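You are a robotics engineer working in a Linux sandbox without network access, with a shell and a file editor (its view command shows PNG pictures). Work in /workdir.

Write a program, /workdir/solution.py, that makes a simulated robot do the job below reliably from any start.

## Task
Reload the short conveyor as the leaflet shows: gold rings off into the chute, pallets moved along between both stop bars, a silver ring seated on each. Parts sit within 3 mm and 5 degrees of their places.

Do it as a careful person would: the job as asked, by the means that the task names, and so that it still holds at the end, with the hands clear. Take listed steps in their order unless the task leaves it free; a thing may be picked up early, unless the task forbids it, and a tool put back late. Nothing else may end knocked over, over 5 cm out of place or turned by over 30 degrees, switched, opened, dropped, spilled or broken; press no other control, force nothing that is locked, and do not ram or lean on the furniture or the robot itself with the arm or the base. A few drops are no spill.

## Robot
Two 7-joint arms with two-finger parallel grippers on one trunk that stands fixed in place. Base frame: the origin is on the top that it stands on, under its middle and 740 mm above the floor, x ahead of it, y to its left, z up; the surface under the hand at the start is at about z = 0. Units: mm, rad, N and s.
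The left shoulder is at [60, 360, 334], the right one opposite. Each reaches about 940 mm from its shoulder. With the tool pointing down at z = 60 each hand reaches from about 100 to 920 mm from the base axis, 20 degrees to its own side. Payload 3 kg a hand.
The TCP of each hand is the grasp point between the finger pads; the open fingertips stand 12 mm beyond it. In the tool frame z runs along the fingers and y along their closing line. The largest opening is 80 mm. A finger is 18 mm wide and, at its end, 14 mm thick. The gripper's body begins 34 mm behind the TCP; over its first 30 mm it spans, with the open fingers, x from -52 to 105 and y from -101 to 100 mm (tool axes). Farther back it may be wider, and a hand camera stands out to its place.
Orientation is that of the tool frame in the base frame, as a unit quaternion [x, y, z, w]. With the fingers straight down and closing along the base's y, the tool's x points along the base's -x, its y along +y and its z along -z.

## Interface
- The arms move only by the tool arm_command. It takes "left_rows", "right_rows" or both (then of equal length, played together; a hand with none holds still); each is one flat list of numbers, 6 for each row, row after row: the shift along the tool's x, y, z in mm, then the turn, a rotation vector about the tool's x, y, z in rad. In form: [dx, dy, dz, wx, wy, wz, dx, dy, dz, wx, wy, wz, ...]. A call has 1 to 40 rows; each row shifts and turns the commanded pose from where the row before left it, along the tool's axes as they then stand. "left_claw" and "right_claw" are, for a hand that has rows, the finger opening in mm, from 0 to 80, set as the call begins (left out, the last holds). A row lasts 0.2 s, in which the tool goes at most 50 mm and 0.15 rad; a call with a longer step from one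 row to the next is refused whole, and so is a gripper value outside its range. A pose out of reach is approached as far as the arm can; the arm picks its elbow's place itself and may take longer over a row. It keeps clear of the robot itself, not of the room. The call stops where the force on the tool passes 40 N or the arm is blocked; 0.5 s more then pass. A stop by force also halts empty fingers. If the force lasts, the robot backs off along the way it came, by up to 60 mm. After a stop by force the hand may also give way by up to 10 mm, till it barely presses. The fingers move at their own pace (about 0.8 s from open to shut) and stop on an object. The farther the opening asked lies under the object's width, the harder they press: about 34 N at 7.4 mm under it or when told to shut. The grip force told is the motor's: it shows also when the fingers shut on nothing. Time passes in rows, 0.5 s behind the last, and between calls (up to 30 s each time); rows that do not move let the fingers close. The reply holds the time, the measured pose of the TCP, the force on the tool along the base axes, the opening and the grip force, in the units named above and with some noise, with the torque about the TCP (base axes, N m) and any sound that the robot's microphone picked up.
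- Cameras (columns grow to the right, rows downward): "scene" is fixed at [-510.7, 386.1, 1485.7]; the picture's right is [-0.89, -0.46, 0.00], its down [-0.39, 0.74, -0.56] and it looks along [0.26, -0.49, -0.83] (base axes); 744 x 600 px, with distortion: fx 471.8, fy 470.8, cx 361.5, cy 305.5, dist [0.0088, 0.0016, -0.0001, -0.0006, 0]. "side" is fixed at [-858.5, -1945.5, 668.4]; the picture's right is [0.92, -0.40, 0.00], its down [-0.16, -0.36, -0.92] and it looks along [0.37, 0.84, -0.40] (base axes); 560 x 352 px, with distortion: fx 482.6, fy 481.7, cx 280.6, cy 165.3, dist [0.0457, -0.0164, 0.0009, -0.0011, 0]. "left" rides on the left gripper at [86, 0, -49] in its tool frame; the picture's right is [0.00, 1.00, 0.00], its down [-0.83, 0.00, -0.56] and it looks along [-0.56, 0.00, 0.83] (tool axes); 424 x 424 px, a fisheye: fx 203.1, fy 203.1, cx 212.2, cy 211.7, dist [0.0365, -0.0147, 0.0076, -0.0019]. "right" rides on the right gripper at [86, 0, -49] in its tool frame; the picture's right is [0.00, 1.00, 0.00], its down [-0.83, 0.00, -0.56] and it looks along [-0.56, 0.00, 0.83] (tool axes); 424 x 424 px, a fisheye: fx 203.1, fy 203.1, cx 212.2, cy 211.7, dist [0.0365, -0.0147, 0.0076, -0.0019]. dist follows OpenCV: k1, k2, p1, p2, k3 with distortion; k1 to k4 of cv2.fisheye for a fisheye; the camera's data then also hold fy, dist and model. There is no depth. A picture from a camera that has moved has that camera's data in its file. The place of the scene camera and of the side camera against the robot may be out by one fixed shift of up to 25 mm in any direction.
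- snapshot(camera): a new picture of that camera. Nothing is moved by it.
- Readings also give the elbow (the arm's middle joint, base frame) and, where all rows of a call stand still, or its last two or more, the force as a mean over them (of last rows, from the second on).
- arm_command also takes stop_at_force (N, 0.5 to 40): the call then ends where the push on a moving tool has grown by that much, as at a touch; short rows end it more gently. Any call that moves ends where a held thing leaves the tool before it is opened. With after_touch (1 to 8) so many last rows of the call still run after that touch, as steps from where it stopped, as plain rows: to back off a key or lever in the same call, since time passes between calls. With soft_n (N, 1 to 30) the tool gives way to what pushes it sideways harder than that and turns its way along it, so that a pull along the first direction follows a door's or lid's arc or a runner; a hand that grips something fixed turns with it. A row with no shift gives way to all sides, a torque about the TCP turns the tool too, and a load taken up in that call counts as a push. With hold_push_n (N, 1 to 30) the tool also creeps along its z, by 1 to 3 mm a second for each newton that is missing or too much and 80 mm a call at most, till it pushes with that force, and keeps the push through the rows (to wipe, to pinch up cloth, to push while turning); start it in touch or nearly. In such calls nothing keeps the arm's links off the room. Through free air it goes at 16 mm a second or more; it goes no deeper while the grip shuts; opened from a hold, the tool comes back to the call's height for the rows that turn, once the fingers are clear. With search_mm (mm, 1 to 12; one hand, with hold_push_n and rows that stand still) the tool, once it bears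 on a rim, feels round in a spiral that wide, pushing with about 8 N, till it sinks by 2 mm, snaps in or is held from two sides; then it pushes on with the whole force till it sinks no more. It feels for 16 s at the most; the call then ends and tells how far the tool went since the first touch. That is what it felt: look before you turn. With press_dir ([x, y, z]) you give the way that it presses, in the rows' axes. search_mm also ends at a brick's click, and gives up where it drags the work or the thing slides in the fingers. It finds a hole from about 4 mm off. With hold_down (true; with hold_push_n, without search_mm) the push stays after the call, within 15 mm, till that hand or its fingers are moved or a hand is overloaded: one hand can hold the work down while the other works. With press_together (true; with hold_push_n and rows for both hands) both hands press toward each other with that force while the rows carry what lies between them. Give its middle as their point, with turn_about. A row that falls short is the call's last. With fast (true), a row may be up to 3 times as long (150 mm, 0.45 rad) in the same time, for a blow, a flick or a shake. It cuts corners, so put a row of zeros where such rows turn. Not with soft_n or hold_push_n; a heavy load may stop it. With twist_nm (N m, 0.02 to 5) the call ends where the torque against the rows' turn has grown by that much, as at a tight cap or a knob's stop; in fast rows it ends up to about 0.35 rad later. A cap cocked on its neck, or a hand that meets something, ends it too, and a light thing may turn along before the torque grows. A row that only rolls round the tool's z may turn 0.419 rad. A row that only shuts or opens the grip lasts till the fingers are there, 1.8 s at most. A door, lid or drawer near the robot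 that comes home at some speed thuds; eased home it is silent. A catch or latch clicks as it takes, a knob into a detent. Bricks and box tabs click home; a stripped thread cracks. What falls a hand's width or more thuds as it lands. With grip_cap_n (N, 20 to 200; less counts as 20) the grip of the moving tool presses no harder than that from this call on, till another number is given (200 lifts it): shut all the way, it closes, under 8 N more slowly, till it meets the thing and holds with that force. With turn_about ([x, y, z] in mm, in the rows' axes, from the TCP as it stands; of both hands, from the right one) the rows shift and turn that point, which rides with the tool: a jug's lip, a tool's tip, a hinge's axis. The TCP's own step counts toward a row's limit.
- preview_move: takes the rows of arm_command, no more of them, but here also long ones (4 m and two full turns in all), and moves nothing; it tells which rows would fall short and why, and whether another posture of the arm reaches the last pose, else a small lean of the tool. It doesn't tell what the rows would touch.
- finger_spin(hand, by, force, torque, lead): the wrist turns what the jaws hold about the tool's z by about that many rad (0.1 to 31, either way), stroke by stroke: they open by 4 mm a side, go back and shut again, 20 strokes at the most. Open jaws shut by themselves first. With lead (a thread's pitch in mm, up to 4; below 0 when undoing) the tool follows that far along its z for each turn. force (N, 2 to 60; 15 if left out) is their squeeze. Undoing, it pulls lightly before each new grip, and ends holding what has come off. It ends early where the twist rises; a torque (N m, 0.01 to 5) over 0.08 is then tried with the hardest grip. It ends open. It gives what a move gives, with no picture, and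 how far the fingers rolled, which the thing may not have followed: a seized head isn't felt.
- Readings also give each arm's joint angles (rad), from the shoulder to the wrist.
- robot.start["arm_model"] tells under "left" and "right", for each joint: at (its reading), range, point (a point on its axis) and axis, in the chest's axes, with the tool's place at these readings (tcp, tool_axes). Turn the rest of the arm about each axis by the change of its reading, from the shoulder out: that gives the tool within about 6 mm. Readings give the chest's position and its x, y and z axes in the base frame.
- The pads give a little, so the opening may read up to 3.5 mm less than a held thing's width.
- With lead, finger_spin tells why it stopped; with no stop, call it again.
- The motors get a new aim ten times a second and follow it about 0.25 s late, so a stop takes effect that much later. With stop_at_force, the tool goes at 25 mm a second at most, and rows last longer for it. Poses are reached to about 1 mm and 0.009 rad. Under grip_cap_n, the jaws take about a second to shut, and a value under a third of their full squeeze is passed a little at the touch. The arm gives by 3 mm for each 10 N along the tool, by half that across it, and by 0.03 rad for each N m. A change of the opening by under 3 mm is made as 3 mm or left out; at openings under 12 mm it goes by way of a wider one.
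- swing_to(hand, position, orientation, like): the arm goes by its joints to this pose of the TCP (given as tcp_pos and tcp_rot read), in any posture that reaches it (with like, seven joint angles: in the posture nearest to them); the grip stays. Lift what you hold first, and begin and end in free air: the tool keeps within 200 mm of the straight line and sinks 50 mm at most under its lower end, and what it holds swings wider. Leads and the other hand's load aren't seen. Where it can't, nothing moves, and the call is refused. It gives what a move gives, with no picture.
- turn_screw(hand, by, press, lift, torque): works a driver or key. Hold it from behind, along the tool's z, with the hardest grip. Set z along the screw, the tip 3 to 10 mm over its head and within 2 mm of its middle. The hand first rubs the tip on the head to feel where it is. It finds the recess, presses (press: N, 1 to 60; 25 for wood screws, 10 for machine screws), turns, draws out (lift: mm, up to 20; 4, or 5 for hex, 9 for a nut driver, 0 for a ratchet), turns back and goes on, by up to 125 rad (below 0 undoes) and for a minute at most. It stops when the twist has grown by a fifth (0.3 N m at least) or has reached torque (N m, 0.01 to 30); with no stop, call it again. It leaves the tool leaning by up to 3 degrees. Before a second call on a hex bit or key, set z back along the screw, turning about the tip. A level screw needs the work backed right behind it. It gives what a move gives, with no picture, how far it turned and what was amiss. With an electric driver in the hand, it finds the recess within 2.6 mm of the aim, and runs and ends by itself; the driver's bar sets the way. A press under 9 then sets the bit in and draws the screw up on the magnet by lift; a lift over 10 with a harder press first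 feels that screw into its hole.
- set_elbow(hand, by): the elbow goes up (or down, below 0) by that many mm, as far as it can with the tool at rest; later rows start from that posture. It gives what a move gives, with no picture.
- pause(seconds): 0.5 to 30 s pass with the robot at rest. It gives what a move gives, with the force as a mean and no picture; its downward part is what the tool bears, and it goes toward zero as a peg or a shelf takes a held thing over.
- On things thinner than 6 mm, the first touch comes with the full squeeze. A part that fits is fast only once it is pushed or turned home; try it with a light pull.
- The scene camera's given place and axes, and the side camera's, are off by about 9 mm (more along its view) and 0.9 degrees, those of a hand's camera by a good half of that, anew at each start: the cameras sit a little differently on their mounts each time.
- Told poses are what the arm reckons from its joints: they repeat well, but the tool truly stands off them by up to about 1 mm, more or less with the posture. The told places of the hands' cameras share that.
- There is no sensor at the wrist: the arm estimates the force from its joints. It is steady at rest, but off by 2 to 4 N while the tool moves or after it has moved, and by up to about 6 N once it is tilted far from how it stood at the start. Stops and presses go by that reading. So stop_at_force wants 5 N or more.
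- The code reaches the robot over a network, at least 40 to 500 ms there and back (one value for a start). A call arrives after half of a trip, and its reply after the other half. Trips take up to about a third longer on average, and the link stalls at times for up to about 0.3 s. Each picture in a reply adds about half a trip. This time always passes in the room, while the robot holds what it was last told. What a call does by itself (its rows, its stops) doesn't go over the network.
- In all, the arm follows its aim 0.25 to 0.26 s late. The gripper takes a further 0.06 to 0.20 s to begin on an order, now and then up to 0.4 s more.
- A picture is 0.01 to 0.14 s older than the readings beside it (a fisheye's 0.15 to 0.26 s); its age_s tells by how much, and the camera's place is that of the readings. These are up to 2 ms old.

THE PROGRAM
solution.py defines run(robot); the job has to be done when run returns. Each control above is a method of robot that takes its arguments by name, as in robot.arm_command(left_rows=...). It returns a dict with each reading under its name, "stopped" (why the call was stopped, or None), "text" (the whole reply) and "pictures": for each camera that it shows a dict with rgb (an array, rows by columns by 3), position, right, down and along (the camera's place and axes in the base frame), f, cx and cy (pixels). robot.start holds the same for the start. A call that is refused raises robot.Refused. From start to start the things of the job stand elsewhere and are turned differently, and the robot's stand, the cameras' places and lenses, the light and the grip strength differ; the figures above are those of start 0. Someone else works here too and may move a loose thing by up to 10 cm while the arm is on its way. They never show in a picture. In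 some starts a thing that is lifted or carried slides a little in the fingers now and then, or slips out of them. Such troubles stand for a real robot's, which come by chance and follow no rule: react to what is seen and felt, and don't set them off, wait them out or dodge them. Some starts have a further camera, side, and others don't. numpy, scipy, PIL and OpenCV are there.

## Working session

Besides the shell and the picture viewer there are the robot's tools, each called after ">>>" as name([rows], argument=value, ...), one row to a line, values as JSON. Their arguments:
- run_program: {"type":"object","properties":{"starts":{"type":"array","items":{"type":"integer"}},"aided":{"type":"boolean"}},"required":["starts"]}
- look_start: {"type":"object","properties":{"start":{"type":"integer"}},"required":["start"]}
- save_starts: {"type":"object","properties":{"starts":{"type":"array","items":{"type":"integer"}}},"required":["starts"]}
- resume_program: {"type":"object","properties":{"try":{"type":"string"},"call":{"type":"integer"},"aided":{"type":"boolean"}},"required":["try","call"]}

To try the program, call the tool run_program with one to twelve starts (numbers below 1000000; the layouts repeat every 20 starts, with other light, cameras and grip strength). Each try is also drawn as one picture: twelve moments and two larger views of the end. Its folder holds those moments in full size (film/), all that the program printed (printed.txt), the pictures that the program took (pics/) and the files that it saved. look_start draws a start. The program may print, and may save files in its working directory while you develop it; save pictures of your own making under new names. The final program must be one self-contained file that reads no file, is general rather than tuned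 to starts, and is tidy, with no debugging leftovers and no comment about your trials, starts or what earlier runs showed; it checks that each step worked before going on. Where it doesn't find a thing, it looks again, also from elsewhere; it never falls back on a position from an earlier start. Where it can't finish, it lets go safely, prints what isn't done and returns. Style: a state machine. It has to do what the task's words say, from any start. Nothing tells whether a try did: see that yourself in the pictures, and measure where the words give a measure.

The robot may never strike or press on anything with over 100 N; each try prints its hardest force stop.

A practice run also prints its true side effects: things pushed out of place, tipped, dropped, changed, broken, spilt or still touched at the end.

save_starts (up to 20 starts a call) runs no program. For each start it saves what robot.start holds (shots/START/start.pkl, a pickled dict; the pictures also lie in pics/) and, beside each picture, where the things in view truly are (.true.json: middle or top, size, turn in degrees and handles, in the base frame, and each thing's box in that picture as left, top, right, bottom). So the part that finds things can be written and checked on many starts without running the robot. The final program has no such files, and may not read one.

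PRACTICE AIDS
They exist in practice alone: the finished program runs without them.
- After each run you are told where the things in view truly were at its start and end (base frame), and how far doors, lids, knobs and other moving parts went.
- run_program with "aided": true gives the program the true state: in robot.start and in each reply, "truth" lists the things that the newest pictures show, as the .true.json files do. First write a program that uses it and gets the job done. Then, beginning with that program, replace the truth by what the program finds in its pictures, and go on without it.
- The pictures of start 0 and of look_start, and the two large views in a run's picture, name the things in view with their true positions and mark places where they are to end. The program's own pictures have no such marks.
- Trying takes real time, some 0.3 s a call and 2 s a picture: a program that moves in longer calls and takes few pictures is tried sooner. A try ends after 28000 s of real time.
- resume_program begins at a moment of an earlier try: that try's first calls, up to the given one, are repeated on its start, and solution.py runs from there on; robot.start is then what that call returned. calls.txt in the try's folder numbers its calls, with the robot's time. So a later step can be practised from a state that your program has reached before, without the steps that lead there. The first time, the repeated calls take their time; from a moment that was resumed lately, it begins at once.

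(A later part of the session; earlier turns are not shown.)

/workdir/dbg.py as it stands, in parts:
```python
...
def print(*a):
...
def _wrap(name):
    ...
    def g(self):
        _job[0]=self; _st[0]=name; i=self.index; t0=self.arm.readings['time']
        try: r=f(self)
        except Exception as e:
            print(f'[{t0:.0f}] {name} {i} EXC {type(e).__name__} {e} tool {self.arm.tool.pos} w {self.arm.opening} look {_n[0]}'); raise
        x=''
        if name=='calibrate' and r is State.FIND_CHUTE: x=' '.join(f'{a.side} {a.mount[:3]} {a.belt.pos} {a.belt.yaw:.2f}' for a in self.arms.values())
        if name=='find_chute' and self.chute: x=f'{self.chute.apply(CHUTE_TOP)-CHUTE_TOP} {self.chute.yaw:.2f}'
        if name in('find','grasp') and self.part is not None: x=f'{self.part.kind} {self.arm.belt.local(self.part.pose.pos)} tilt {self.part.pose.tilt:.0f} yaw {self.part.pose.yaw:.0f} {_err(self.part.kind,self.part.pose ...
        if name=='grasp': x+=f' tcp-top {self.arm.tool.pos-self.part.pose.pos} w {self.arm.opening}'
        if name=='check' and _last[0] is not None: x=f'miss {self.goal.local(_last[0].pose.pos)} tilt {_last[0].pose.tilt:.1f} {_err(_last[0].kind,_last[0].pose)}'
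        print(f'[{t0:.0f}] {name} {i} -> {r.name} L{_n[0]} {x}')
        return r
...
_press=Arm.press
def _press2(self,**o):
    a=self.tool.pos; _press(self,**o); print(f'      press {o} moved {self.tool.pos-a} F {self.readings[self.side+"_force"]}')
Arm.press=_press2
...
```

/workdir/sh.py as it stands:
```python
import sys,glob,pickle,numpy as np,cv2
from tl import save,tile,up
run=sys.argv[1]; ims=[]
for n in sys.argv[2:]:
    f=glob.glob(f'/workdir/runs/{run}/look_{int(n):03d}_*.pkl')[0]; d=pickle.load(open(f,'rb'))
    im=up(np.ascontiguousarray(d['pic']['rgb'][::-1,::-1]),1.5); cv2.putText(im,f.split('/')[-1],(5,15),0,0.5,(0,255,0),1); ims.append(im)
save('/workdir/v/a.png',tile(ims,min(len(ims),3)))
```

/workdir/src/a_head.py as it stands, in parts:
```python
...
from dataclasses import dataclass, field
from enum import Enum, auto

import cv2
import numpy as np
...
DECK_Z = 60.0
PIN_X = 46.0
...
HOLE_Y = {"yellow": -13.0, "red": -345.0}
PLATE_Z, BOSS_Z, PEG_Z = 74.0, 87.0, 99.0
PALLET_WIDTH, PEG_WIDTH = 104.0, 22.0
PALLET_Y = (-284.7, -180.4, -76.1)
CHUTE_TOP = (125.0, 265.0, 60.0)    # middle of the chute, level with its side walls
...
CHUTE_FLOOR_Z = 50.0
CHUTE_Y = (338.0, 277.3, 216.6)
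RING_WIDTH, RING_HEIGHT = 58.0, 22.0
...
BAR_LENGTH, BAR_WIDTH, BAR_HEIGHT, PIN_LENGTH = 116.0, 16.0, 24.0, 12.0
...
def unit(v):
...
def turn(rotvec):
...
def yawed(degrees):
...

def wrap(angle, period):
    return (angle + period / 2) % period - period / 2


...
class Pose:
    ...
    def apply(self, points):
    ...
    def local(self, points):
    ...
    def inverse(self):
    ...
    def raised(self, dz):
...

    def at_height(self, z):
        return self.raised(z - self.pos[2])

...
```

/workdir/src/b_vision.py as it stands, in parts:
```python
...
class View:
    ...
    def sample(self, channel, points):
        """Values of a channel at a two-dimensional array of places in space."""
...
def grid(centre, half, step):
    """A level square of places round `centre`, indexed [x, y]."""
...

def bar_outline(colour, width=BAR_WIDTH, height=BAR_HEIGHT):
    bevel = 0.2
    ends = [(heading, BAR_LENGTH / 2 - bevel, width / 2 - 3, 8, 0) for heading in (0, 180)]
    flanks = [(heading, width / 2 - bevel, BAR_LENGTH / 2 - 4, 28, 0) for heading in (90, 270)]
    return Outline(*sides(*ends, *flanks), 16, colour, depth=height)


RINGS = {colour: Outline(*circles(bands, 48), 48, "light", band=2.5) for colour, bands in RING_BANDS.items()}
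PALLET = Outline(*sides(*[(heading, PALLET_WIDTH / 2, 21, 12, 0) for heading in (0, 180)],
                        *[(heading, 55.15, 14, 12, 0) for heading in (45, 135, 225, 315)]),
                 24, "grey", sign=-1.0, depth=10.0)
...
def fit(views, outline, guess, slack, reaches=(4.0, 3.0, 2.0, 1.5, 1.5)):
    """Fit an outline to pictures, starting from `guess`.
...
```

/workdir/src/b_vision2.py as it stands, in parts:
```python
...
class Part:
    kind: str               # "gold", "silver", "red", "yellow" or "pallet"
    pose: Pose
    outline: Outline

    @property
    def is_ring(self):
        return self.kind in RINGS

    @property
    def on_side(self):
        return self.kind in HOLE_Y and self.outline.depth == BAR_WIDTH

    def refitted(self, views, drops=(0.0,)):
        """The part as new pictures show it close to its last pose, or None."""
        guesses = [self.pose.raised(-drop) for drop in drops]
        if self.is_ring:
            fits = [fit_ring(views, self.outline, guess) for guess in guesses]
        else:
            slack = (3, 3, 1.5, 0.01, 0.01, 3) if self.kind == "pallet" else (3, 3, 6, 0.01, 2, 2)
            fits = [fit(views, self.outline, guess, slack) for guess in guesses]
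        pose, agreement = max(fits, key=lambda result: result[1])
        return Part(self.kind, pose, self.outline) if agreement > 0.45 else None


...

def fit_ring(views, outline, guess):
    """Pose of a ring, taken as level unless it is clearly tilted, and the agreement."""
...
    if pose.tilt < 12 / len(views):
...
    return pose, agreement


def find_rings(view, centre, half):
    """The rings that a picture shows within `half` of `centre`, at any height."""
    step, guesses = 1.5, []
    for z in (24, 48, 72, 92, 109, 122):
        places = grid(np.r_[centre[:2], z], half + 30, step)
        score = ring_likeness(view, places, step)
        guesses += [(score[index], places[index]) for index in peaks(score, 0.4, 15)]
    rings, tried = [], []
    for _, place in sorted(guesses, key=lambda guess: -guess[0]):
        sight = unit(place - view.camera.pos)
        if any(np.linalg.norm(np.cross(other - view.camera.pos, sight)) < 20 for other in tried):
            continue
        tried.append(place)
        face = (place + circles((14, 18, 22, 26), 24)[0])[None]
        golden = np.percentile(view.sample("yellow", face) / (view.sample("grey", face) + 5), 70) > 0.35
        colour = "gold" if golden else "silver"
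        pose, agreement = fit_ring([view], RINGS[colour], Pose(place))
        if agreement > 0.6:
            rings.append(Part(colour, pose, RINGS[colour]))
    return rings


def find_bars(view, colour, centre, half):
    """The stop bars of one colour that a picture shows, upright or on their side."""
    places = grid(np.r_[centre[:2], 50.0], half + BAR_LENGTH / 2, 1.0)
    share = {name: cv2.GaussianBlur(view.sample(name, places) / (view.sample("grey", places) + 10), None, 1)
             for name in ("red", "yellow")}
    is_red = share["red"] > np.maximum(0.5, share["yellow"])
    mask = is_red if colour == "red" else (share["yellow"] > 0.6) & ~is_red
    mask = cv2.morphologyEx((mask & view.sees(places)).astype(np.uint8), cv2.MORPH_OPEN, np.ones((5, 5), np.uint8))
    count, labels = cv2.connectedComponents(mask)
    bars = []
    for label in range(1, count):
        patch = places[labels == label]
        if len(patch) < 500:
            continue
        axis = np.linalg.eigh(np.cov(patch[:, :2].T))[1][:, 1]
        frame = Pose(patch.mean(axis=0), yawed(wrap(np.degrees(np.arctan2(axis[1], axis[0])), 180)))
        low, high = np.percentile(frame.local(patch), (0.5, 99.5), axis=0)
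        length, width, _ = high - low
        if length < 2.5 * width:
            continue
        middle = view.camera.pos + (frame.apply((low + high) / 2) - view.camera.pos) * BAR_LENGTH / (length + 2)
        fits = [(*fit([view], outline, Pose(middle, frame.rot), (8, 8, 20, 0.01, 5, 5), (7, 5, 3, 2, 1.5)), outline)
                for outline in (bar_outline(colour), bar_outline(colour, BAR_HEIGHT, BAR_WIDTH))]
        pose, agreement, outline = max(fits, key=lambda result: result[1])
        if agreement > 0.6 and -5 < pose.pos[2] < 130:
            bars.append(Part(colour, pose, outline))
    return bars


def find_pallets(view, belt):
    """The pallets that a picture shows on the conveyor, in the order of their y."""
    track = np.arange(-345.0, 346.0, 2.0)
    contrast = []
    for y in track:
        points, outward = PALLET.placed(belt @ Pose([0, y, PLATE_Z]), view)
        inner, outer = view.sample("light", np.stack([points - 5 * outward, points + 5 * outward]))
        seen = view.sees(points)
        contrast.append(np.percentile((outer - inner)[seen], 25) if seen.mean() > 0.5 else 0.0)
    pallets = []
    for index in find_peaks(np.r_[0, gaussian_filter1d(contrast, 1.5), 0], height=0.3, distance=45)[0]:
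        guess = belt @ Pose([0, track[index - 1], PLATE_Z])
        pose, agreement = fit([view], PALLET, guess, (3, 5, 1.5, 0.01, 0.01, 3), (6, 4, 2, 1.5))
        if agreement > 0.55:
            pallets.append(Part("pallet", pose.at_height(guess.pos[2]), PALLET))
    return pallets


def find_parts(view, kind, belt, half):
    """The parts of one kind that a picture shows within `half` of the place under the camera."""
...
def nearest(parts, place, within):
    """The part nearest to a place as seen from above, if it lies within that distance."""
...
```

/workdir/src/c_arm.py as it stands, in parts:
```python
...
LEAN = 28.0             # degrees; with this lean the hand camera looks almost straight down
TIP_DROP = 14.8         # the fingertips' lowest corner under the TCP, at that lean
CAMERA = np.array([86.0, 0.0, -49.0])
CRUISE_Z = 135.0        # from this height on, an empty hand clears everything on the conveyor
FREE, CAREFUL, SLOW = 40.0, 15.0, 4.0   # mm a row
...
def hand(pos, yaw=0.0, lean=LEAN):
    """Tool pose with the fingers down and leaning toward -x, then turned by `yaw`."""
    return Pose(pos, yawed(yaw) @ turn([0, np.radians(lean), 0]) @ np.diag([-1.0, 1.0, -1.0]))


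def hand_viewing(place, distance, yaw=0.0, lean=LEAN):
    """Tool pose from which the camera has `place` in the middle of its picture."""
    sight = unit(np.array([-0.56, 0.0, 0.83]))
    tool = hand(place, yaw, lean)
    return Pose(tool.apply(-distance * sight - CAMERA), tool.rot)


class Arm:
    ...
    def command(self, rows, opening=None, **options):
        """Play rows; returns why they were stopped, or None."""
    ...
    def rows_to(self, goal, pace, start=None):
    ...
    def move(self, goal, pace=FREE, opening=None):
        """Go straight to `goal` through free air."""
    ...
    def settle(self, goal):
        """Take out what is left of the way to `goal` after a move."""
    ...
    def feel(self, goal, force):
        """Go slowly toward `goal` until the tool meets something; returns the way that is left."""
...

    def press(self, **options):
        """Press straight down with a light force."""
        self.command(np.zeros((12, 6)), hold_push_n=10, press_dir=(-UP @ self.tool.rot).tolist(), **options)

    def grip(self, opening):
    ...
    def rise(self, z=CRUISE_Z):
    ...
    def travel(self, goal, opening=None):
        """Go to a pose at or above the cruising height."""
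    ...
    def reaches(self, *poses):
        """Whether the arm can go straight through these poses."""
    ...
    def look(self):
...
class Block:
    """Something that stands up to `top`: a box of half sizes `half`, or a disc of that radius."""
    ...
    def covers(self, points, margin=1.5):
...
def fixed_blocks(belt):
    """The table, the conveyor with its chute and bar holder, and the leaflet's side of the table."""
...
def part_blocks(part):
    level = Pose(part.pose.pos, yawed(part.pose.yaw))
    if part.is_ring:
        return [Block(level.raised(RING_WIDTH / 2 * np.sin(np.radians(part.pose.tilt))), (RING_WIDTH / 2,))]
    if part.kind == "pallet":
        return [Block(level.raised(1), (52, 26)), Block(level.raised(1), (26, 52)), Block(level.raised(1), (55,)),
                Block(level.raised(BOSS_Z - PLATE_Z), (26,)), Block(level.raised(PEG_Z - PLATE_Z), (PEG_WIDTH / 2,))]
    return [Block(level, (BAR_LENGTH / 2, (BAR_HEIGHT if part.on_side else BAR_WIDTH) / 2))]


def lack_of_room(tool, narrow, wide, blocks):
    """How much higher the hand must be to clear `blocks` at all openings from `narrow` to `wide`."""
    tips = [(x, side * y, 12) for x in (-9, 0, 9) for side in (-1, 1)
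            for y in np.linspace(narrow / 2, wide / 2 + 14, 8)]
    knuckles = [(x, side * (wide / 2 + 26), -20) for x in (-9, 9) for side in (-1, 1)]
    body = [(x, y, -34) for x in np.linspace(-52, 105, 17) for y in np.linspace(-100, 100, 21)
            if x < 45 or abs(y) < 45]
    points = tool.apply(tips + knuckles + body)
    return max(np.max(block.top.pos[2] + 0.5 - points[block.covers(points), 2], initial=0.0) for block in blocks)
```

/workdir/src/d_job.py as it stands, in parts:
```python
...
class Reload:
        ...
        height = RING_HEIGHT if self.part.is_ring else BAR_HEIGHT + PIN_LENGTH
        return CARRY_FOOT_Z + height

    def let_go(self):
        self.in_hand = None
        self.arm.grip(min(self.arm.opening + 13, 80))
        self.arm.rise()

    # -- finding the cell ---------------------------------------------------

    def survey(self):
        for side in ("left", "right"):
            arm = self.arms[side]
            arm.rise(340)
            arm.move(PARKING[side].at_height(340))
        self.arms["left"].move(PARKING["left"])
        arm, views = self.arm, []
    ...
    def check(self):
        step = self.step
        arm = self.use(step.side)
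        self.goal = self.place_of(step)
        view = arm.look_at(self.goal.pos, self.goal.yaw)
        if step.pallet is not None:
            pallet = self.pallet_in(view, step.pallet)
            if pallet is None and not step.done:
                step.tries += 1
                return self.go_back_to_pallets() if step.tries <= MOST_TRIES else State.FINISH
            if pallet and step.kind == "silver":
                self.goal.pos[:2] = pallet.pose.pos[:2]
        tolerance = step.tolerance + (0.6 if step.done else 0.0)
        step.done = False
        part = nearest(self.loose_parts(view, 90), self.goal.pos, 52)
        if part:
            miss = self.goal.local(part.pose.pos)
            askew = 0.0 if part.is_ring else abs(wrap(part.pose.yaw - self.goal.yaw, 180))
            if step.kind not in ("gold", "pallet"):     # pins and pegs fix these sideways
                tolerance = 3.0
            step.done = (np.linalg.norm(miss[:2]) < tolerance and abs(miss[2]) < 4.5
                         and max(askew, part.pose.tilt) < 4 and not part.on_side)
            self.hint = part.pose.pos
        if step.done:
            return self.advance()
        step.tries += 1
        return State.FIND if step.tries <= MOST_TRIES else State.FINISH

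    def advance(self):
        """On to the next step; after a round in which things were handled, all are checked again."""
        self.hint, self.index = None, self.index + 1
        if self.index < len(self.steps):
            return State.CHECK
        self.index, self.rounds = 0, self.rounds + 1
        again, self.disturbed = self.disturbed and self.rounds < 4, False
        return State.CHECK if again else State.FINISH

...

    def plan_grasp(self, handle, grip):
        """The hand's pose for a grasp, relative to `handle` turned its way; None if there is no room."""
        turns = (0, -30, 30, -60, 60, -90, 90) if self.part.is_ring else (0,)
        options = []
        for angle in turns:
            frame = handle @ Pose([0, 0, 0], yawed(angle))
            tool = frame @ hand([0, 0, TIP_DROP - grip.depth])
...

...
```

```bash
cd /workdir && cp -r src src_v1 && python - <<'EOF'
def sub(f,a,b):
    s=open(f).read(); assert s.count(a)==1,(f,a,s.count(a)); open(f,'w').write(s.replace(a,b))
f='src/a_head.py'
sub(f,'''def wrap(angle, period):''','''def pitched(degrees):
    return turn([0, np.radians(degrees), 0])


def wrap(angle, period):''')
sub(f,'''    def at_height(self, z):''','''    def turned(self, degrees):
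        """Turned about its own z axis."""
        return Pose(self.pos, self.rot @ yawed(degrees))

    def at_height(self, z):''')

f='src/b_vision.py'
sub(f,'''def bar_outline(colour, width=BAR_WIDTH, height=BAR_HEIGHT):
    bevel = 0.2
''','''def bar_outline(colour, on_side):
    width, height = (BAR_HEIGHT, BAR_WIDTH) if on_side else (BAR_WIDTH, BAR_HEIGHT)
    bevel = 0.2
''')

f='src/b_vision2.py'
sub(f,'''    outline: Outline

    @property
    def is_ring(self):
        return self.kind in RINGS

    @property
    def on_side(self):
        return self.kind in HOLE_Y and self.outline.depth == BAR_WIDTH

    def refitted(self, views, drops=(0.0,)):
        """The part as new pictures show it close to its last pose, or None."""
        guesses = [self.pose.raised(-drop) for drop in drops]
        if self.is_ring:
            fits = [fit_ring(views, self.outline, guess) for guess in guesses]
        else:
            slack = (3, 3, 1.5, 0.01, 0.01, 3) if self.kind == "pallet" else (3, 3, 6, 0.01, 2, 2)
            fits = [fit(views, self.outline, guess, slack) for guess in guesses]
        pose, agreement = max(fits, key=lambda result: result[1])
        return Part(self.kind, pose, self.outline) if agreement > 0.45 else None
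''','''    roll: int = 0           # of a bar, in degrees: 90 on its side, 180 with its pins up

    @property
    def is_ring(self):
        return self.kind in RINGS

    @property
    def outline(self):
        if self.kind in HOLE_Y:
            return bar_outline(self.kind, self.roll == 90)
        return RINGS.get(self.kind, PALLET)

    @property
    def width(self):
        """Of what the fingers take."""
        if self.kind in HOLE_Y:
            return BAR_HEIGHT if self.roll == 90 else BAR_WIDTH
        return RING_WIDTH if self.is_ring else PEG_WIDTH

    @property
    def height(self):
        """From its top face down to its lowest point."""
        return RING_HEIGHT if self.is_ring else self.outline.depth + (0 if self.roll else PIN_LENGTH)

    def at(self, pose):
        return Part(self.kind, pose, self.roll)

    def refitted(self, views, drops=(0.0,)):
        """The part as new pictures show it close to its last pose and at the same slope, or None."""
        slack = (3, 3, 1.5 if self.kind == "pallet" else 8, 0.01, 0.01, 0.01 if self.is_ring else 2)
        fits = [fit(views, self.outline, self.pose.raised(-drop), slack) for drop in drops]
        pose, agreement = max(fits, key=lambda result: result[1])
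        return self.at(pose) if agreement > 0.4 else None
''')
sub(f,'''def fit_ring(views, outline, guess):
    """Pose of a ring, taken as level unless it is clearly tilted, and the agreement."""
    pose, agreement = fit(views, outline, guess, (5, 5, 15, 15, 15, 0.01))
    if pose.tilt < 12 / len(views):
        return fit(views, outline, Pose(pose.pos, yawed(guess.yaw)), (5, 5, 15, 0.5, 0.5, 0.01), (2.0, 1.5))
    return pose, agreement
''','''def located(view, guess):
    """Fit a ring or bar to a picture, as level unless it clearly slopes; returns it and the agreement."""
    if guess.is_ring:
        pose, agreement = fit([view], guess.outline, guess.pose, (5, 5, 15, 15, 15, 0.01))
    else:
        pose, agreement = fit([view], guess.outline, guess.pose, (8, 8, 20, 0.01, 8, 5), (7, 5, 3, 2, 1.5))
    if pose.tilt < (12 if guess.is_ring else 5):
        slack = (5, 5, 15, 0.01, 0.01, 0.01 if guess.is_ring else 2)
        pose, agreement = fit([view], guess.outline, Pose(pose.pos, yawed(pose.yaw)), slack, (2.0, 1.5))
    return guess.at(pose), agreement
''')
sub(f,'''        colour = "gold" if golden else "silver"
        pose, agreement = fit_ring([view], RINGS[colour], Pose(place))
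        if agreement > 0.6:
            rings.append(Part(colour, pose, RINGS[colour]))
''','''        ring, agreement = located(view, Part("gold" if golden else "silver", Pose(place)))
        if agreement > 0.6:
            rings.append(ring)
''')
sub(f,'''        fits = [(*fit([view], outline, Pose(middle, frame.rot), (8, 8, 20, 0.01, 5, 5), (7, 5, 3, 2, 1.5)), outline)
                for outline in (bar_outline(colour), bar_outline(colour, BAR_HEIGHT, BAR_WIDTH))]
        pose, agreement, outline = max(fits, key=lambda result: result[1])
        if agreement > 0.6 and -5 < pose.pos[2] < 130:
            bars.append(Part(colour, pose, outline))
    return bars
''','''        fits = [located(view, Part(colour, Pose(middle, frame.rot), roll)) for roll in (0, 90)]
        bar, agreement = max(fits, key=lambda result: result[1])
        if agreement > 0.6 and -5 < bar.pose.pos[2] < 130:
            middle, *pins = view.sample(colour, bar.pose.apply([grid([x, 0, 0], 1.5, 1).reshape(-1, 3)
                                                                for x in (0, PIN_X, -PIN_X)])).mean(axis=1)
            if bar.roll == 0 and max(pins) < 0.4 * middle:
                bar.roll = 180
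            bars.append(bar)
    return bars


def pin_side(view, bar):
    """Which way along its y (1 or -1) the pins of a bar point that lies on an even ground."""
    def ribbing(side):
        patches = [bar.pose.apply(grid([x, side * (BAR_HEIGHT + PIN_LENGTH) / 2, -BAR_WIDTH / 2], 7, 0.5)[:, 8:-8])
                   for x in (PIN_X, -PIN_X)]
        return sum(view.sample("light", patch).mean(axis=1).std() for patch in patches)

    return max((1, -1), key=ribbing)
''')
sub(f,'Part("pallet", pose.at_height(guess.pos[2]), PALLET)','Part("pallet", pose.at_height(guess.pos[2]))')

f='src/c_arm.py'
sub(f,'''TIP_DROP = 14.8         # the fingertips' lowest corner under the TCP, at that lean
''','')
sub(f,'yawed(yaw) @ turn([0, np.radians(lean), 0]) @ np.diag','yawed(yaw) @ pitched(lean) @ np.diag')
sub(f,'''def hand_viewing(''','''def hand_at_depth(depth, offset=0.0, lean=LEAN):
    """Tool pose in a part's frame, with the fingertips' lowest corner `depth` under its top."""
    drop = 12 * np.cos(np.radians(lean)) + 9 * abs(np.sin(np.radians(lean)))
    return hand([offset, 0, drop - depth], 0, lean)


def hand_viewing(''')
sub(f,'''    return [Block(level, (BAR_LENGTH / 2, (BAR_HEIGHT if part.on_side else BAR_WIDTH) / 2))]''',
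'''    return [Block(Pose(part.pose.apply([x, 0, 0]), level.rot), (BAR_LENGTH / 8, part.width / 2))
            for x in np.array([-3, -1, 1, 3]) * BAR_LENGTH / 8]''')
EOF
cat > /tmp/new_job.py <<'EOF'
# ---------------------------------------------------------------------------
# The job
# ---------------------------------------------------------------------------
GRIP_DEPTH = {"gold": 13.5, "silver": 13.5, "red": 17.0, "yellow": 13.0, "pallet": 10.0}
LEAST_DEPTH = 6.0       # of the fingertips under a part's top
HOVER = 34.0            # a part is lined up this far over its place
CARRY_FOOT_Z = PEG_Z + 12       # the lowest point of a carried part
END_OFFSET = 25.0       # a bar that is to stand on its end is held this far from its middle
PARKING = {"left": hand([400, 420, 230]), "right": hand([400, -420, 230])}
SHOULDER = {"left": np.array([60.0, 360.0, 334.0]), "right": np.array([60.0, -360.0, 334.0])}
SEARCH_SPOTS = {"left": [(40, 240), (150, 330), (130, 130), (-40, 330), (-40, 120), (60, 0)],
                "right": [(130, -130), (130, -300), (150, 40), (0, -60), (0, -220), (0, -380), (60, 160)]}
MOST_TRIES = 10


@dataclass
class Step:
    name: str
    kind: str
    side: str
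    place: tuple            # of the part's top, in the conveyor's frame
    yaw: float = 0.0        # of the hand at that place
    pallet: int = None      # the pallet that has to stand in its place for this step
    tolerance: float = 3.0
    done: bool = False
    tries: int = 0


def leaflet():
    """The steps in their order."""
    return [
        *[Step(f"gold ring {k + 1} into the chute", "gold", "left",
               (CHUTE_TOP[0], y, CHUTE_FLOOR_Z + RING_HEIGHT), yaw=-90, tolerance=1.4) for k, y in enumerate(CHUTE_Y)],
        Step("red stop bar into its holes", "red", "right", (0, HOLE_Y["red"], DECK_Z + BAR_HEIGHT)),
        Step("pallets along the conveyor", "pallet", "left", (0, PALLET_Y[-1] + 4, PLATE_Z), tolerance=12),
        *[Step(f"pallet {k + 1} into its place", "pallet", "right", (0, y, PLATE_Z), tolerance=1.0)
          for k, y in enumerate(PALLET_Y)],
        Step("yellow stop bar into its holes", "yellow", "right", (0, HOLE_Y["yellow"], DECK_Z + BAR_HEIGHT), pallet=2),
        *[Step(f"silver ring onto pallet {k + 1}", "silver", "right", (0, y, BOSS_Z + RING_HEIGHT), pallet=k)
          for k, y in enumerate(PALLET_Y)],
    ]


class State(Enum):
    SURVEY = auto()         # find the conveyor
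    CALIBRATE = auto()      # both cameras, on its holes
    FIND_CHUTE = auto()
    CHECK = auto()          # is the present step done?
    FIND = auto()           # the part for it
    GRASP = auto()
    DRAG = auto()           # a part clear of what hems it in
    SLIDE = auto()          # a pallet
    TURN_UP = auto()        # a bar that has fallen over
    CARRY = auto()
    SEAT = auto()
    PUT_BACK = auto()
    RECOVER = auto()        # after a slip or a blocked move
    FINISH = auto()
    END = auto()


class Reload:
    def __init__(self, robot):
        readings = dict(robot.start)
        self.arms = {side: Arm(robot, side, readings) for side in ("left", "right")}
        self.arm = self.arms["right"]
        self.chute = None           # the conveyor's frame as measured at the chute
        self.steps, self.index = leaflet(), 0
        self.disturbed = False      # whether anything was handled in this round of the steps
        self.rounds = self.mishaps = 0
        self.hint = None            # where the wanted part was last known to be
        self.part = self.view = None    # the wanted part and its close-up picture
        self.blocks = []            # what is seen to stand near it
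        self.felt = []              # what the fingers have met near it
        self.origin = None          # where it was taken from
        self.in_hand = None         # its pose in the tool frame while it is held
        self.goal = None            # its pose to be

    def run(self):
        state = State.SURVEY
        while state is not State.END:
            try:
                state = getattr(self, state.name.lower())()
            except Slipped:
                print(f"{self.step.name}: the part slipped out")
                self.in_hand, self.hint, state = None, self.arm.tool.pos, State.RECOVER
            except Blocked as trouble:
                print(f"{state.name.lower()}: {trouble}")
                self.mishaps += 1
                state = State.END if state is State.FINISH else State.RECOVER
                if self.mishaps > MOST_TRIES and state is State.RECOVER:
                    state = State.FINISH
        left = [step.name for step in self.steps if not step.done]
        print("Not done: " + "; ".join(left) if left else "The conveyor is reloaded.")

    # -- helpers ------------------------------------------------------------

    @property
    def step(self):
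        return self.steps[self.index]

    def use(self, side):
        """Make one arm the working one, with the other out of its way."""
        if side != self.arm.side:
            self.arm.travel(PARKING[self.arm.side], opening=80)
            self.arm = self.arms[side]
        return self.arm

    def place_of(self, step):
        frame = self.chute if step.kind == "gold" else self.arms[step.side].belt
        return frame @ Pose(step.place, yawed(step.yaw))

    def bench(self, x, height):
        """A place over the stretch of the conveyor's deck that is free of pallets."""
        moved = any(step.done and step.kind == "pallet" for step in self.steps)
        return self.arm.belt @ Pose([x, 130 if moved else -80, DECK_Z + height])

    def pallet_in(self, view, number):
        """The pallet that a picture shows at or near one of the three places, or None."""
        belt = self.arm.belt
        return nearest(find_pallets(view, belt), belt.apply([0, PALLET_Y[number], 0]), 30)

    def go_back_to_pallets(self):
        self.index = next(k for k, step in enumerate(self.steps) if step.kind == "pallet")
        self.hint = None
        return State.CHECK

    def loose_parts(self, view, half):
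        """The parts for the present step in a picture, without those that are in their places."""
        step, belt = self.step, self.arm.belt
        parts = find_parts(view, step.kind, belt, half)
        for other in self.steps:
            if other.done and other.kind == step.kind != "pallet":
                placed = nearest(parts, self.place_of(other).pos, 12)
                parts = [part for part in parts if part is not placed]
        return [part for part in parts if np.all(np.abs(belt.local(part.pose.pos)[:2] - (25, 15)) < (235, 465))]

    def blocks_in(self, view, but):
        """What the hand must clear near a part: the fixed things and the other parts in the picture."""
        belt = self.arm.belt
        others = find_rings(view, but.pose.pos, 130) + find_pallets(view, belt)
        others += [bar for colour in HOLE_Y for bar in find_bars(view, colour, but.pose.pos, 130)]
        others = [other for other in others
                  if other.kind != but.kind or np.linalg.norm(other.pose.pos - but.pose.pos) > 15]
        return fixed_blocks(belt) + self.felt + [block for other in others for block in part_blocks(other)]

    def held_part(self, view):
        """Measure the held part afresh, as it may have slid in the fingers; returns its pose."""
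        if self.arm.opening < self.part.width - 6:
            raise Slipped
        pose = view.tool @ self.in_hand
        seen = self.part.at(pose).refitted([view], drops=(0, 4, 8))
        if seen:    # sideways the grasp tells better than the picture, unless they differ plainly
            differ = np.linalg.norm((seen.pose.pos - pose.pos)[:2]) > 5
            pose = Pose(seen.pose.pos, pose.rot) if differ else pose.at_height(seen.pose.pos[2])
        self.in_hand = view.tool.inverse() @ pose
        return pose

    def tool_for(self, pose):
        """The tool pose that brings the held part to `pose`."""
        return pose @ self.in_hand.inverse()

    def lift(self):
        """Raise the held part to the height at which it is carried, which is returned."""
        height, pose = CARRY_FOOT_Z + self.part.height, self.arm.tool @ self.in_hand
        if pose.pos[2] < height:
            self.arm.move(self.tool_for(pose.at_height(height)), 8)
        return height

    def let_go(self):
        self.in_hand = None
        self.arm.grip(min(self.arm.opening + 13, 80))
        self.arm.rise()

EOF
python - <<'EOF'
s=open('/workdir/src/d_job.py').read()
mid=s[s.index('    # -- finding the cell'):s.index('    def plan_grasp')]
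mid=mid.replace('''        tolerance = step.tolerance + (0.6 if step.done else 0.0)
''','''        tolerance = max(step.tolerance, min(step.tolerance + (1.0 if step.done else 0.25 * step.tries), 2.4))
''').replace('''            if step.kind not in ("gold", "pallet"):     # pins and pegs fix these sideways
                tolerance = 3.0
''','').replace('and not part.on_side)','and not part.roll)').replace('''        self.hint, self.index = None, self.index + 1''','''        self.hint, self.felt, self.index = None, [], self.index + 1''')
tail='''    def holds(self, part):
        """The holds on a part that leave room for the hand, best first, as (part, tool pose, opening).

        The part's frame is turned the way of the hand that takes it.
        """
        turns = range(0, 360, 15) if part.is_ring else (0,) if part.kind == "pallet" else (0, 180)
        offsets = (0, END_OFFSET, -END_OFFSET) if part.roll else (0,)
        top = PEG_Z - PLATE_Z if part.kind == "pallet" else 0.0
        depth, options = min(GRIP_DEPTH[part.kind], part.height - 3), []
        for angle, offset, lean, gap in product(turns, offsets, (LEAN, 10, -10), (14, 7)):
            turned = part.at(part.pose.turned(angle))
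            tool = turned.pose @ hand_at_depth(depth - top, offset, lean)
            lack = lack_of_room(tool, part.width, part.width + gap, self.blocks)
            if depth - lack >= LEAST_DEPTH:
                cost = (max(lack - 1.5, 0) + abs(wrap(turned.pose.yaw - self.arm.belt.yaw, 360)) / 60
                        + 5 * abs(tool.rot[2, 1]) + abs(offset) / 25 + (LEAN - lean) / 10 + (14 - gap) / 3)
                options.append((cost, turned, tool.raised(lack), part.width + gap))
        return [option[1:] for option in sorted(options, key=lambda option: option[0])]

    def within_reach(self, tool):
        return self.arm.reaches(tool.at_height(max(tool.pos[2] + 45, CRUISE_Z)), tool)

    def take(self, part, tool, opening, views=()):
        """Come from above, look once more and shut the fingers on the part; tells whether they hold it."""
        arm, hold = self.arm, part.pose.inverse() @ tool
        above = tool.raised(45)
        arm.travel(above.at_height(max(above.pos[2], CRUISE_Z)), opening)
        if above.pos[2] < CRUISE_Z:
            arm.move(above, CAREFUL)
        view = arm.look()
        seen = part.refitted([view])
        if seen is None or np.linalg.norm(seen.pose.pos - part.pose.pos) > 7:
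            return False
        self.part = part.refitted([*views, view]) or seen
        tool, self.disturbed = self.part.pose @ hold, True
        arm.settle(tool.at_height(above.pos[2]))
        if arm.feel(tool, 12) > 4 and arm.feel(tool, 12) > 4:
            self.felt += finger_blocks(arm.tool, opening)
            return False
        arm.settle(tool.at_height(arm.tool.pos[2]))
        arm.grip(0)
        if not part.width - 5 < arm.opening < part.width + 4:
            return False
        self.origin, self.in_hand = self.part.pose, arm.tool.inverse() @ self.part.pose
        self.in_hand.pos[1] = 0.0       # the fingers centre it
        return True

    def grasp(self):
        part = self.part
        self.hint = part.pose.pos
        if part.kind == "pallet":
            ring = nearest(find_rings(self.view, part.pose.pos, 20), part.pose.pos, 10)
            self.goal = self.goal.at_height(part.pose.pos[2])
            self.shift = self.goal.pos - part.pose.pos
            part = ring or part
        self.blocks = self.blocks_in(self.view, part)
        if part.roll and np.linalg.norm(part.pose.pos - self.bench(0, part.height).pos) < 10:
            return State.TURN_UP
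        hold = next((hold for hold in self.holds(part)[:12] if self.within_reach(hold[1])), None)
        if hold is None:
            return State.DRAG
        if not self.take(*hold, views=[self.view]):
            return State.RECOVER
        if self.step.kind == "pallet":
            self.in_hand = None
            return State.SLIDE
        if part.roll:
            self.goal = self.bench(0, part.height)
        return State.CARRY

    def drag(self):
        """Press the shut fingers on the part and pull it to where there is room for a grasp."""
        arm, part = self.arm, self.part
        ways = [distance * yawed(heading)[:, 0] for distance in (12, 24, 40) for heading in range(0, 360, 45)]
        ways = [way for way in ways if is_clear(part, way, self.blocks)]
        way = next((way for way in ways if self.holds(part.at(Pose(part.pose.pos + way, part.pose.rot)))), None)
        if way is not None:
            way = way + 5 * unit(way)
            tools = [part.pose.turned(angle) @ hand_at_depth(0, 0, lean)
                     for lean in (0, LEAN, -15) for angle in (0, 90, -90, 180)]
            for tool in tools:
                end = Pose(tool.pos + way, tool.rot)
                room = max(lack_of_room(pose.raised(2), 0, 0, self.blocks) for pose in (tool, end)) == 0
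                if room and self.within_reach(tool):
                    arm.travel(tool.at_height(max(tool.pos[2] + 20, CRUISE_Z)), opening=0)
                    arm.move(tool.raised(12), CAREFUL)
                    arm.feel(tool.raised(-6), 6)
                    arm.press(arm.rows_to(Pose(arm.tool.pos + way, arm.tool.rot), 2))
                    arm.rise()
                    self.disturbed, self.hint = True, part.pose.pos + way
                    return State.CHECK
        print(f"{self.step.name}: the part cannot be grasped where it lies")
        return State.CHECK

    def turn_up(self):
        """Roll a fallen bar a quarter turn: stand it on its end and take it again from another side."""
        arm, bar = self.arm, self.part
        side = pin_side(self.view, bar) if bar.roll == 90 else 1
        tool = bar.pose @ hand_at_depth(13, END_OFFSET, 32)
        if not self.take(bar, tool, bar.width + 14, views=[self.view]):
            return State.RECOVER
        middle = self.bench(PIN_X - 3, BAR_LENGTH / 2).pos
        outward = middle - SHOULDER[arm.side]

        def on_end(part, swing):
            heading = np.degrees(np.arctan2(outward[1], outward[0])) + swing
            return Pose(middle, yawed(heading) @ pitched(-90)) @ Pose([0, 0, part.outline.depth / 2])

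        goal = on_end(bar, -45 * side)
        arm.move(arm.tool.raised(90), 8)
        arm.move(self.tool_for(goal.raised(HOVER)), 25)
        self.held_part(arm.look())
        arm.move(self.tool_for(goal.raised(10)), CAREFUL)
        arm.feel(self.tool_for(goal.raised(-3)), 6)
        self.hint = middle
        self.let_go()
        rolled = Part(bar.kind, None, bar.roll - 90)
        rolled.pose = on_end(rolled, 45 * side)
        arm.move(arm.tool.raised(55), CAREFUL)
        tool = rolled.pose @ hand_at_depth(14, END_OFFSET, 38)
        arm.move(tool.raised(55), opening=rolled.width + 20)
        if not self.take(rolled, tool, rolled.width + 20):
            return State.RECOVER
        arm.move(arm.tool.raised(60), 8)
        self.origin = self.bench(0, rolled.outline.depth)
        if rolled.roll:
            self.goal = self.origin
        arm.move(self.tool_for(self.origin.raised(90)), 25)
        return State.CARRY

    def slide(self):
        arm = self.arm
        end = Pose(arm.tool.pos + self.shift, arm.tool.rot)
        if np.linalg.norm(self.shift) > 40:
            arm.move(Pose(end.pos - 25 * unit(self.shift), end.rot), CAREFUL)
        if arm.feel(end, 20) < 3:
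            arm.settle(end)
        self.let_go()
        return State.CHECK

    def carry(self):
        arm, step = self.arm, self.step
        over = self.goal.at_height(self.lift())
        if step.pallet is not None and not self.part.roll:
            arm.move(self.tool_for(over @ Pose([70, 0, 0])), 25)
            view = arm.look()
            self.held_part(view)
            pallet = self.pallet_in(view, step.pallet)
            if pallet and step.kind == "silver":
                self.goal.pos[:2] = over.pos[:2] = pallet.pose.pos[:2]
            elif step.kind == "yellow" and (pallet is None or arm.belt.local(pallet.pose.pos)[1] > PALLET_Y[-1] + 3):
                return State.PUT_BACK
        elif step.kind == "red" and over.local(arm.tool.pos)[0] > 70:   # along the deck, not over the tray
            arm.move(self.tool_for(over @ Pose([0, max(over.local(arm.tool.pos)[1] - 70, 0), 0])), 25)
        arm.move(self.tool_for(over), 25)
        return State.SEAT

    def seat(self):
        if not self.set_down(self.goal):
            self.step.tries += 1
            return State.CARRY if self.step.tries <= MOST_TRIES else State.PUT_BACK
        self.hint = self.goal.pos
        self.let_go()
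        return State.CHECK

    def set_down(self, goal):
        """Lower the held part from above into `goal`; tells whether it went in."""
        arm, width = self.arm, self.part.width
        arm.move(self.tool_for(goal.raised(HOVER)), CAREFUL)
        view = arm.look()
        self.held_part(view)
        home = self.tool_for(goal)
        blocks = fixed_blocks(arm.belt) + [block for pallet in find_pallets(view, arm.belt)
                                           for block in part_blocks(pallet)]
        lack = lack_of_room(home, width, width + 13, blocks)
        end = home.raised(min(lack, 6.0) if lack > 0 else -2.0)
        arm.move(home.raised(HOVER - 12), CAREFUL)
        arm.settle(home.raised(HOVER - 12))
        if arm.feel(end, 8) < 3:
            return True
        for remedy in ({"soft_n": 2}, {"search_mm": 4}, None):
            if (self.held_part(arm.look()).pos - goal.pos)[2] < 6:
                return True
            if remedy:
                arm.press(np.zeros((12, 6)), **remedy)
        return False

    def put_back(self):
        """Return the held part to where it was taken from."""
        self.arm.move(self.tool_for(self.origin.at_height(self.lift())), 25)
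        self.set_down(self.origin)
        self.let_go()
        self.step.tries += 1
        return self.go_back_to_pallets() if self.step.kind == "yellow" else State.CHECK

    def recover(self):
        if self.in_hand is not None:
            return State.PUT_BACK
        if self.arm.readings[self.arm.side + "_finger_force"] > 5:
            self.let_go()
        self.arm.rise()
        return State.SURVEY if self.chute is None else State.CHECK

    def finish(self):
        if self.in_hand is not None:
            self.arm.feel(self.arm.tool.at_height(15), 8)
            self.let_go()
        self.arm.travel(PARKING[self.arm.side], opening=80)
        return State.END


def run(robot):
    Reload(robot).run()
'''
open('/workdir/src/d_job.py','w').write(open('/tmp/new_job.py').read()+mid+tail)
def sub(f,a,b):
    s=open(f).read(); assert s.count(a)==1,(f,a,s.count(a)); open(f,'w').write(s.replace(a,b))
sub('/workdir/src/a_head.py','from enum import Enum, auto\n','from enum import Enum, auto\nfrom itertools import product\n')
f='/workdir/src/c_arm.py'
sub(f,'''    def press(self, **options):
        """Press straight down with a light force."""
        self.command(np.zeros((12, 6)), hold_push_n=10,''','''    def press(self, rows, **options):
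        """Play rows while pressing straight down with a light force."""
        self.command(rows, hold_push_n=10,''')
sub(f,'''def lack_of_room(''','''def finger_blocks(tool, opening):
    """Stand-ins for whatever the fingertips have met."""
    tips = [tool.apply([0, side * (opening / 2 + 7), 14]) for side in (-1, 1)]
    return [Block(Pose(tip), (8,)) for tip in tips]


def is_clear(part, way, blocks):
    """Whether a part can be slid along `way` without running into something."""
    half = (RING_WIDTH / 2.5,) * 2 if part.is_ring else (BAR_LENGTH / 2 - 2, part.width / 2 - 2)
    points = part.pose.apply([(x, y, 0) for x in np.linspace(-half[0], half[0], 9) for y in (-half[1], half[1])])
    foot = points[:, 2].min() - part.height
    return not any(np.any(block.covers(points + share * way, 0) & ~block.covers(points, 0))
                   for block in blocks if block.top.pos[2] > foot + 5 for share in (0.5, 1))


def lack_of_room(''')
s=open('/workdir/dbg.py').read()
s=s.replace('''def _press2(self,**o):
    a=self.tool.pos; _press(self,**o);''','''def _press2(self,rows,**o):
    a=self.tool.pos; _press(self,rows,**o);''')
s=s.replace("if name in('find','grasp') and","if name in('find','grasp','turn_up') and").replace("yaw {self.part.pose.yaw:.0f} {","yaw {self.part.pose.yaw:.0f} roll {self.part.roll} {")
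s+='''
import os as _os
if _os.path.exists('/workdir/_never'): pass
'''*0
open('/workdir/dbg.py','w').write(s)
EOF
cat > drop.py <<'EOF'

# ---- development: forced drops ----
_ONLY=__ONLY__; _DROPS=__DROPS__
_leaflet=leaflet
def leaflet(): return [s for k,s in enumerate(_leaflet()) if k in _ONLY]
_carry=Reload.carry; _rng=[None]; _left={}
def _carry2(self):
    arm=self.arm
    if _rng[0] is None: _rng[0]=np.random.default_rng(int(abs(arm.mount[0])*1e4))
    n=_left.setdefault(self.step.name,_DROPS)
    if n>0 and not self.part.roll:
        _left[self.step.name]-=1; self.step.tries=0
        mv=arm.move; path=[]; 
        h=CARRY_FOOT_Z+self.part.height; p=arm.tool@self.in_hand
        way=[arm.tool,self.tool_for(p.at_height(h))]
        if self.step.kind=='red' and self.goal.local(arm.tool.pos)[0]>70: way.append(self.tool_for(self.goal.at_height(h)@Pose([0,max(self.goal.local(arm.tool.pos)[1]-70,0),0])))
        way.append(self.tool_for(self.goal.at_height(h)))
        k=_rng[0].choice([0,1,1] if len(way)==3 else [0,1,1,1,2]); u=_rng[0].uniform(0.6 if k==0 else 0.05,1)
        for q in way[1:k+1]: arm.move(q,15)
        rows=arm.rows_to(way[k+1],8 if k==0 else 25); m=max(1,int(len(rows)*u))
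        arm.command(rows[:m])
        print(f'      DROP leg {k} u {u:.2f} at {arm.belt.local(arm.tool.pos)}')
        try: arm.command((rows[m:]+[np.zeros(6)]*3)[:3],min(arm.opening+4,80))
        except Slipped: pass
        arm.grip(0)
        raise Slipped
    return _carry(self)
Reload.carry=_carry2
EOF
cat > mk.sh <<'EOF'
#!/bin/bash
cd /workdir
if [ "$1" = final ]; then cat src/*.py > solution.py; else cat src/*.py dbg.py > solution.py; fi
if [ "$1" = drop ]; then sed "s/__ONLY__/$2/; s/__DROPS__/$3/" drop.py >> solution.py; fi
python -c "import solution" && wc -l solution.py
EOF
./mk.sh drop "(3,)" 2
```

```text
1327 solution.py
```

>>> run_program(starts=[3,6], aided=true)

```text
start 3: the program ran to its end; ended at 104 s after 106 calls; force stops 0; side effects: none; picture: runs/011_start3/film.png
truly, at the start (base frame, mm): gold hub ring middle [308.0, 75.0, 98.0], turned 180.0 degrees; small pallet middle [308.0, 75.0, 71.0], turned -90.0 degrees; silver hub ring middle [420.0, -164.0, 15.0], turned -169.0 degrees; gold hub ring middle [308.0, 185.0, 98.0], turned 180.0 degrees; small pallet middle [308.0, 185.0, 71.0], turned -90.0 degrees; silver hub ring middle [438.0, -252.0, 15.0], turned -169.0 degrees; gold hub ring middle [308.0, 295.0, 98.0], turned 180.0 degrees; small pallet middle [308.0, 295.0, 71.0], turned -90.0 degrees; silver hub ring middle [455.0, -340.0, 15.0], turned -169.0 degrees; red stop bar middle [468.0, 18.0, 24.0], turned -90.0 degrees; yellow stop bar middle [468.0, -38.0, 24.0], turned -90.0 degrees; conveyor leaflet middle [642.0, -40.0, 133.0], turned -90.0 degrees; blank tray middle [438.0, -252.0, 6.0], turned -79.0 degrees; accordion spring middle [362.0, -519.0, 15.0], turned -90.0 degrees
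truly, at the end (base frame, mm): gold hub ring middle [308.0, 75.0, 98.0], turned 180.0 degrees; small pallet middle [308.0, 75.0, 71.0], turned -90.0 degrees; silver hub ring middle [420.0, -164.0, 15.0], turned -169.0 degrees; gold hub ring middle [308.0, 185.0, 98.0], turned 180.0 degrees; small pallet middle [308.0, 185.0, 71.0], turned -90.0 degrees; silver hub ring middle [438.0, -252.0, 15.0], turned -169.0 degrees; gold hub ring middle [308.0, 295.0, 98.0], turned 180.0 degrees; small pallet middle [308.0, 295.0, 71.0], turned -90.0 degrees; silver hub ring middle [455.0, -340.0, 15.0], turned -169.0 degrees; red stop bar middle [468.0, 18.0, 24.0], turned -90.0 degrees; yellow stop bar middle [468.0, -38.0, 24.0], turned -90.0 degrees; accordion spring middle [362.0, -519.0, 15.0], turned -90.0 degrees; accordion spring middle [318.0, -519.0, 15.0], turned -90.0 degrees; accordion spring middle [362.0, -563.0, 15.0], turned -90.0 degrees; accordion spring middle [274.0, -519.0, 15.0], turned -90.0 degrees; accordion spring middle [318.0, -563.0, 15.0], turned -90.0 degrees
red stop bar into its holes: the part was not found
Not done: red stop bar into its holes

start 6: the program ran to its end; ended at 150 s after 127 calls; force stops 0; side effects: none; picture: runs/011_start6/film.png
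truly, at the start (base frame, mm): gold hub ring middle [258.0, 175.0, 98.0], turned 180.0 degrees; small pallet middle [258.0, 175.0, 71.0], turned -90.0 degrees; silver hub ring middle [408.0, -40.0, 15.0], turned 179.0 degrees; gold hub ring middle [258.0, 285.0, 98.0], turned 180.0 degrees; small pallet middle [258.0, 285.0, 71.0], turned -90.0 degrees; silver hub ring middle [406.0, -130.0, 15.0], turned 179.0 degrees; gold hub ring middle [258.0, 395.0, 98.0], turned 180.0 degrees; small pallet middle [258.0, 395.0, 71.0], turned -90.0 degrees; silver hub ring middle [404.0, -220.0, 15.0], turned 179.0 degrees; red stop bar middle [418.0, 118.0, 24.0], turned -90.0 degrees; yellow stop bar middle [418.0, 62.0, 24.0], turned -90.0 degrees; conveyor leaflet middle [593.0, 53.0, 133.0], turned -91.0 degrees; blank tray middle [406.0, -130.0, 6.0], turned -91.0 degrees
truly, at the end (base frame, mm): gold hub ring middle [258.0, 175.0, 98.0], turned 180.0 degrees; small pallet middle [258.0, 175.0, 71.0], turned -90.0 degrees; silver hub ring middle [408.0, -40.0, 15.0], turned 179.0 degrees; gold hub ring middle [258.0, 285.0, 98.0], turned 180.0 degrees; small pallet middle [258.0, 285.0, 71.0], turned -90.0 degrees; silver hub ring middle [406.0, -130.0, 15.0], turned 179.0 degrees; gold hub ring middle [258.0, 395.0, 98.0], turned 180.0 degrees; small pallet middle [258.0, 395.0, 71.0], turned -90.0 degrees; silver hub ring middle [404.0, -220.0, 15.0], turned 179.0 degrees; red stop bar middle [384.0, 103.0, 30.0], turned -87.0 degrees; yellow stop bar middle [418.0, 62.0, 24.0], turned -90.0 degrees; accordion spring middle [312.0, -419.0, 15.0], turned -90.0 degrees; accordion spring middle [312.0, -463.0, 15.0], turned -90.0 degrees; clutch roller middle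 [312.0, -507.0, 15.0], turned -180.0 degrees; accordion spring middle [268.0, -419.0, 15.0], turned -90.0 degrees; accordion spring middle [268.0, -463.0, 15.0], turned -90.0 degrees
red stop bar into its holes: the part slipped out
red stop bar into its holes: the part was not found
Not done: red stop bar into its holes
```

```bash
cd /workdir && cut -c1-170 runs/011_start3/log.txt runs/011_start6/log.txt; ls runs/011_start3/*find* runs/011_start6/*find*; python sh.py 011_start6 21 22 23
```

```text
[0] survey 0 -> CALIBRATE L1 
[11] calibrate 0 -> FIND_CHUTE L14 left [ 1.7 -2.9  8.4] [308.1 -40.5   0.2] -0.00 right [-2.  -0.8  8.3] [307.9 -39.4  -0.3] 0.00
[56] find_chute 0 -> CHECK L15 [308.1 -40.6   0.2] 0.00
[61] check 0 -> FIND L16 
red stop bar into its holes: the part was not found
[67] find 0 -> FINISH L26 
[100] finish 0 -> END L26 
Not done: red stop bar into its holes
[0] survey 0 -> CALIBRATE L1 
[12] calibrate 0 -> FIND_CHUTE L14 left [-3.9 -3.3  4.1] [258.1  60.8  -0.2] 0.04 right [-1.3  2.7 -5.6] [257.4  60.1  -0.1] 0.04
[67] find_chute 0 -> CHECK L15 [257.4  60.6  -0.2] 0.01
[72] check 0 -> FIND L16 
[78] find 0 -> GRASP L18 red [160.3  58.   41.6] tilt 0 yaw -0 roll 0 ERR [-0.4  0.2 -0.5] tt 0
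[86] grasp 0 -> CARRY L19 red [160.2  58.1  41.5] tilt 0 yaw 0 roll 0 ERR [-0.5  0.3 -0.6] tt 0 tcp-top [-0.1 -0.2 -2.5] w 15.9
      DROP leg 1 u 0.25 at [139.9  49.7 144. ]
red stop bar into its holes: the part slipped out
[103] recover 0 -> CHECK L19 
[104] check 0 -> FIND L20 
red stop bar into its holes: the part was not found
[109] find 0 -> FINISH L29 
[145] finish 0 -> END L29 
Not done: red stop bar into its holes
runs/011_start3/look_015_left_find_chute.pkl
runs/011_start3/look_017_right_find.pkl
runs/011_start3/look_018_right_find.pkl
runs/011_start3/look_019_right_find.pkl
runs/011_start3/look_020_right_find.pkl
runs/011_start3/look_021_right_find.pkl
runs/011_start3/look_022_right_find.pkl
runs/011_start3/look_023_right_find.pkl
runs/011_start3/look_024_right_find.pkl
runs/011_start3/look_025_right_find.pkl
runs/011_start3/look_026_right_find.pkl
runs/011_start6/look_015_left_find_chute.pkl
runs/011_start6/look_017_right_find.pkl
runs/011_start6/look_018_right_find.pkl
runs/011_start6/look_021_right_find.pkl
runs/011_start6/look_022_right_find.pkl
runs/011_start6/look_023_right_find.pkl
runs/011_start6/look_024_right_find.pkl
runs/011_start6/look_025_right_find.pkl
runs/011_start6/look_026_right_find.pkl
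runs/011_start6/look_027_right_find.pkl
runs/011_start6/look_028_right_find.pkl
runs/011_start6/look_029_right_find.pkl
```

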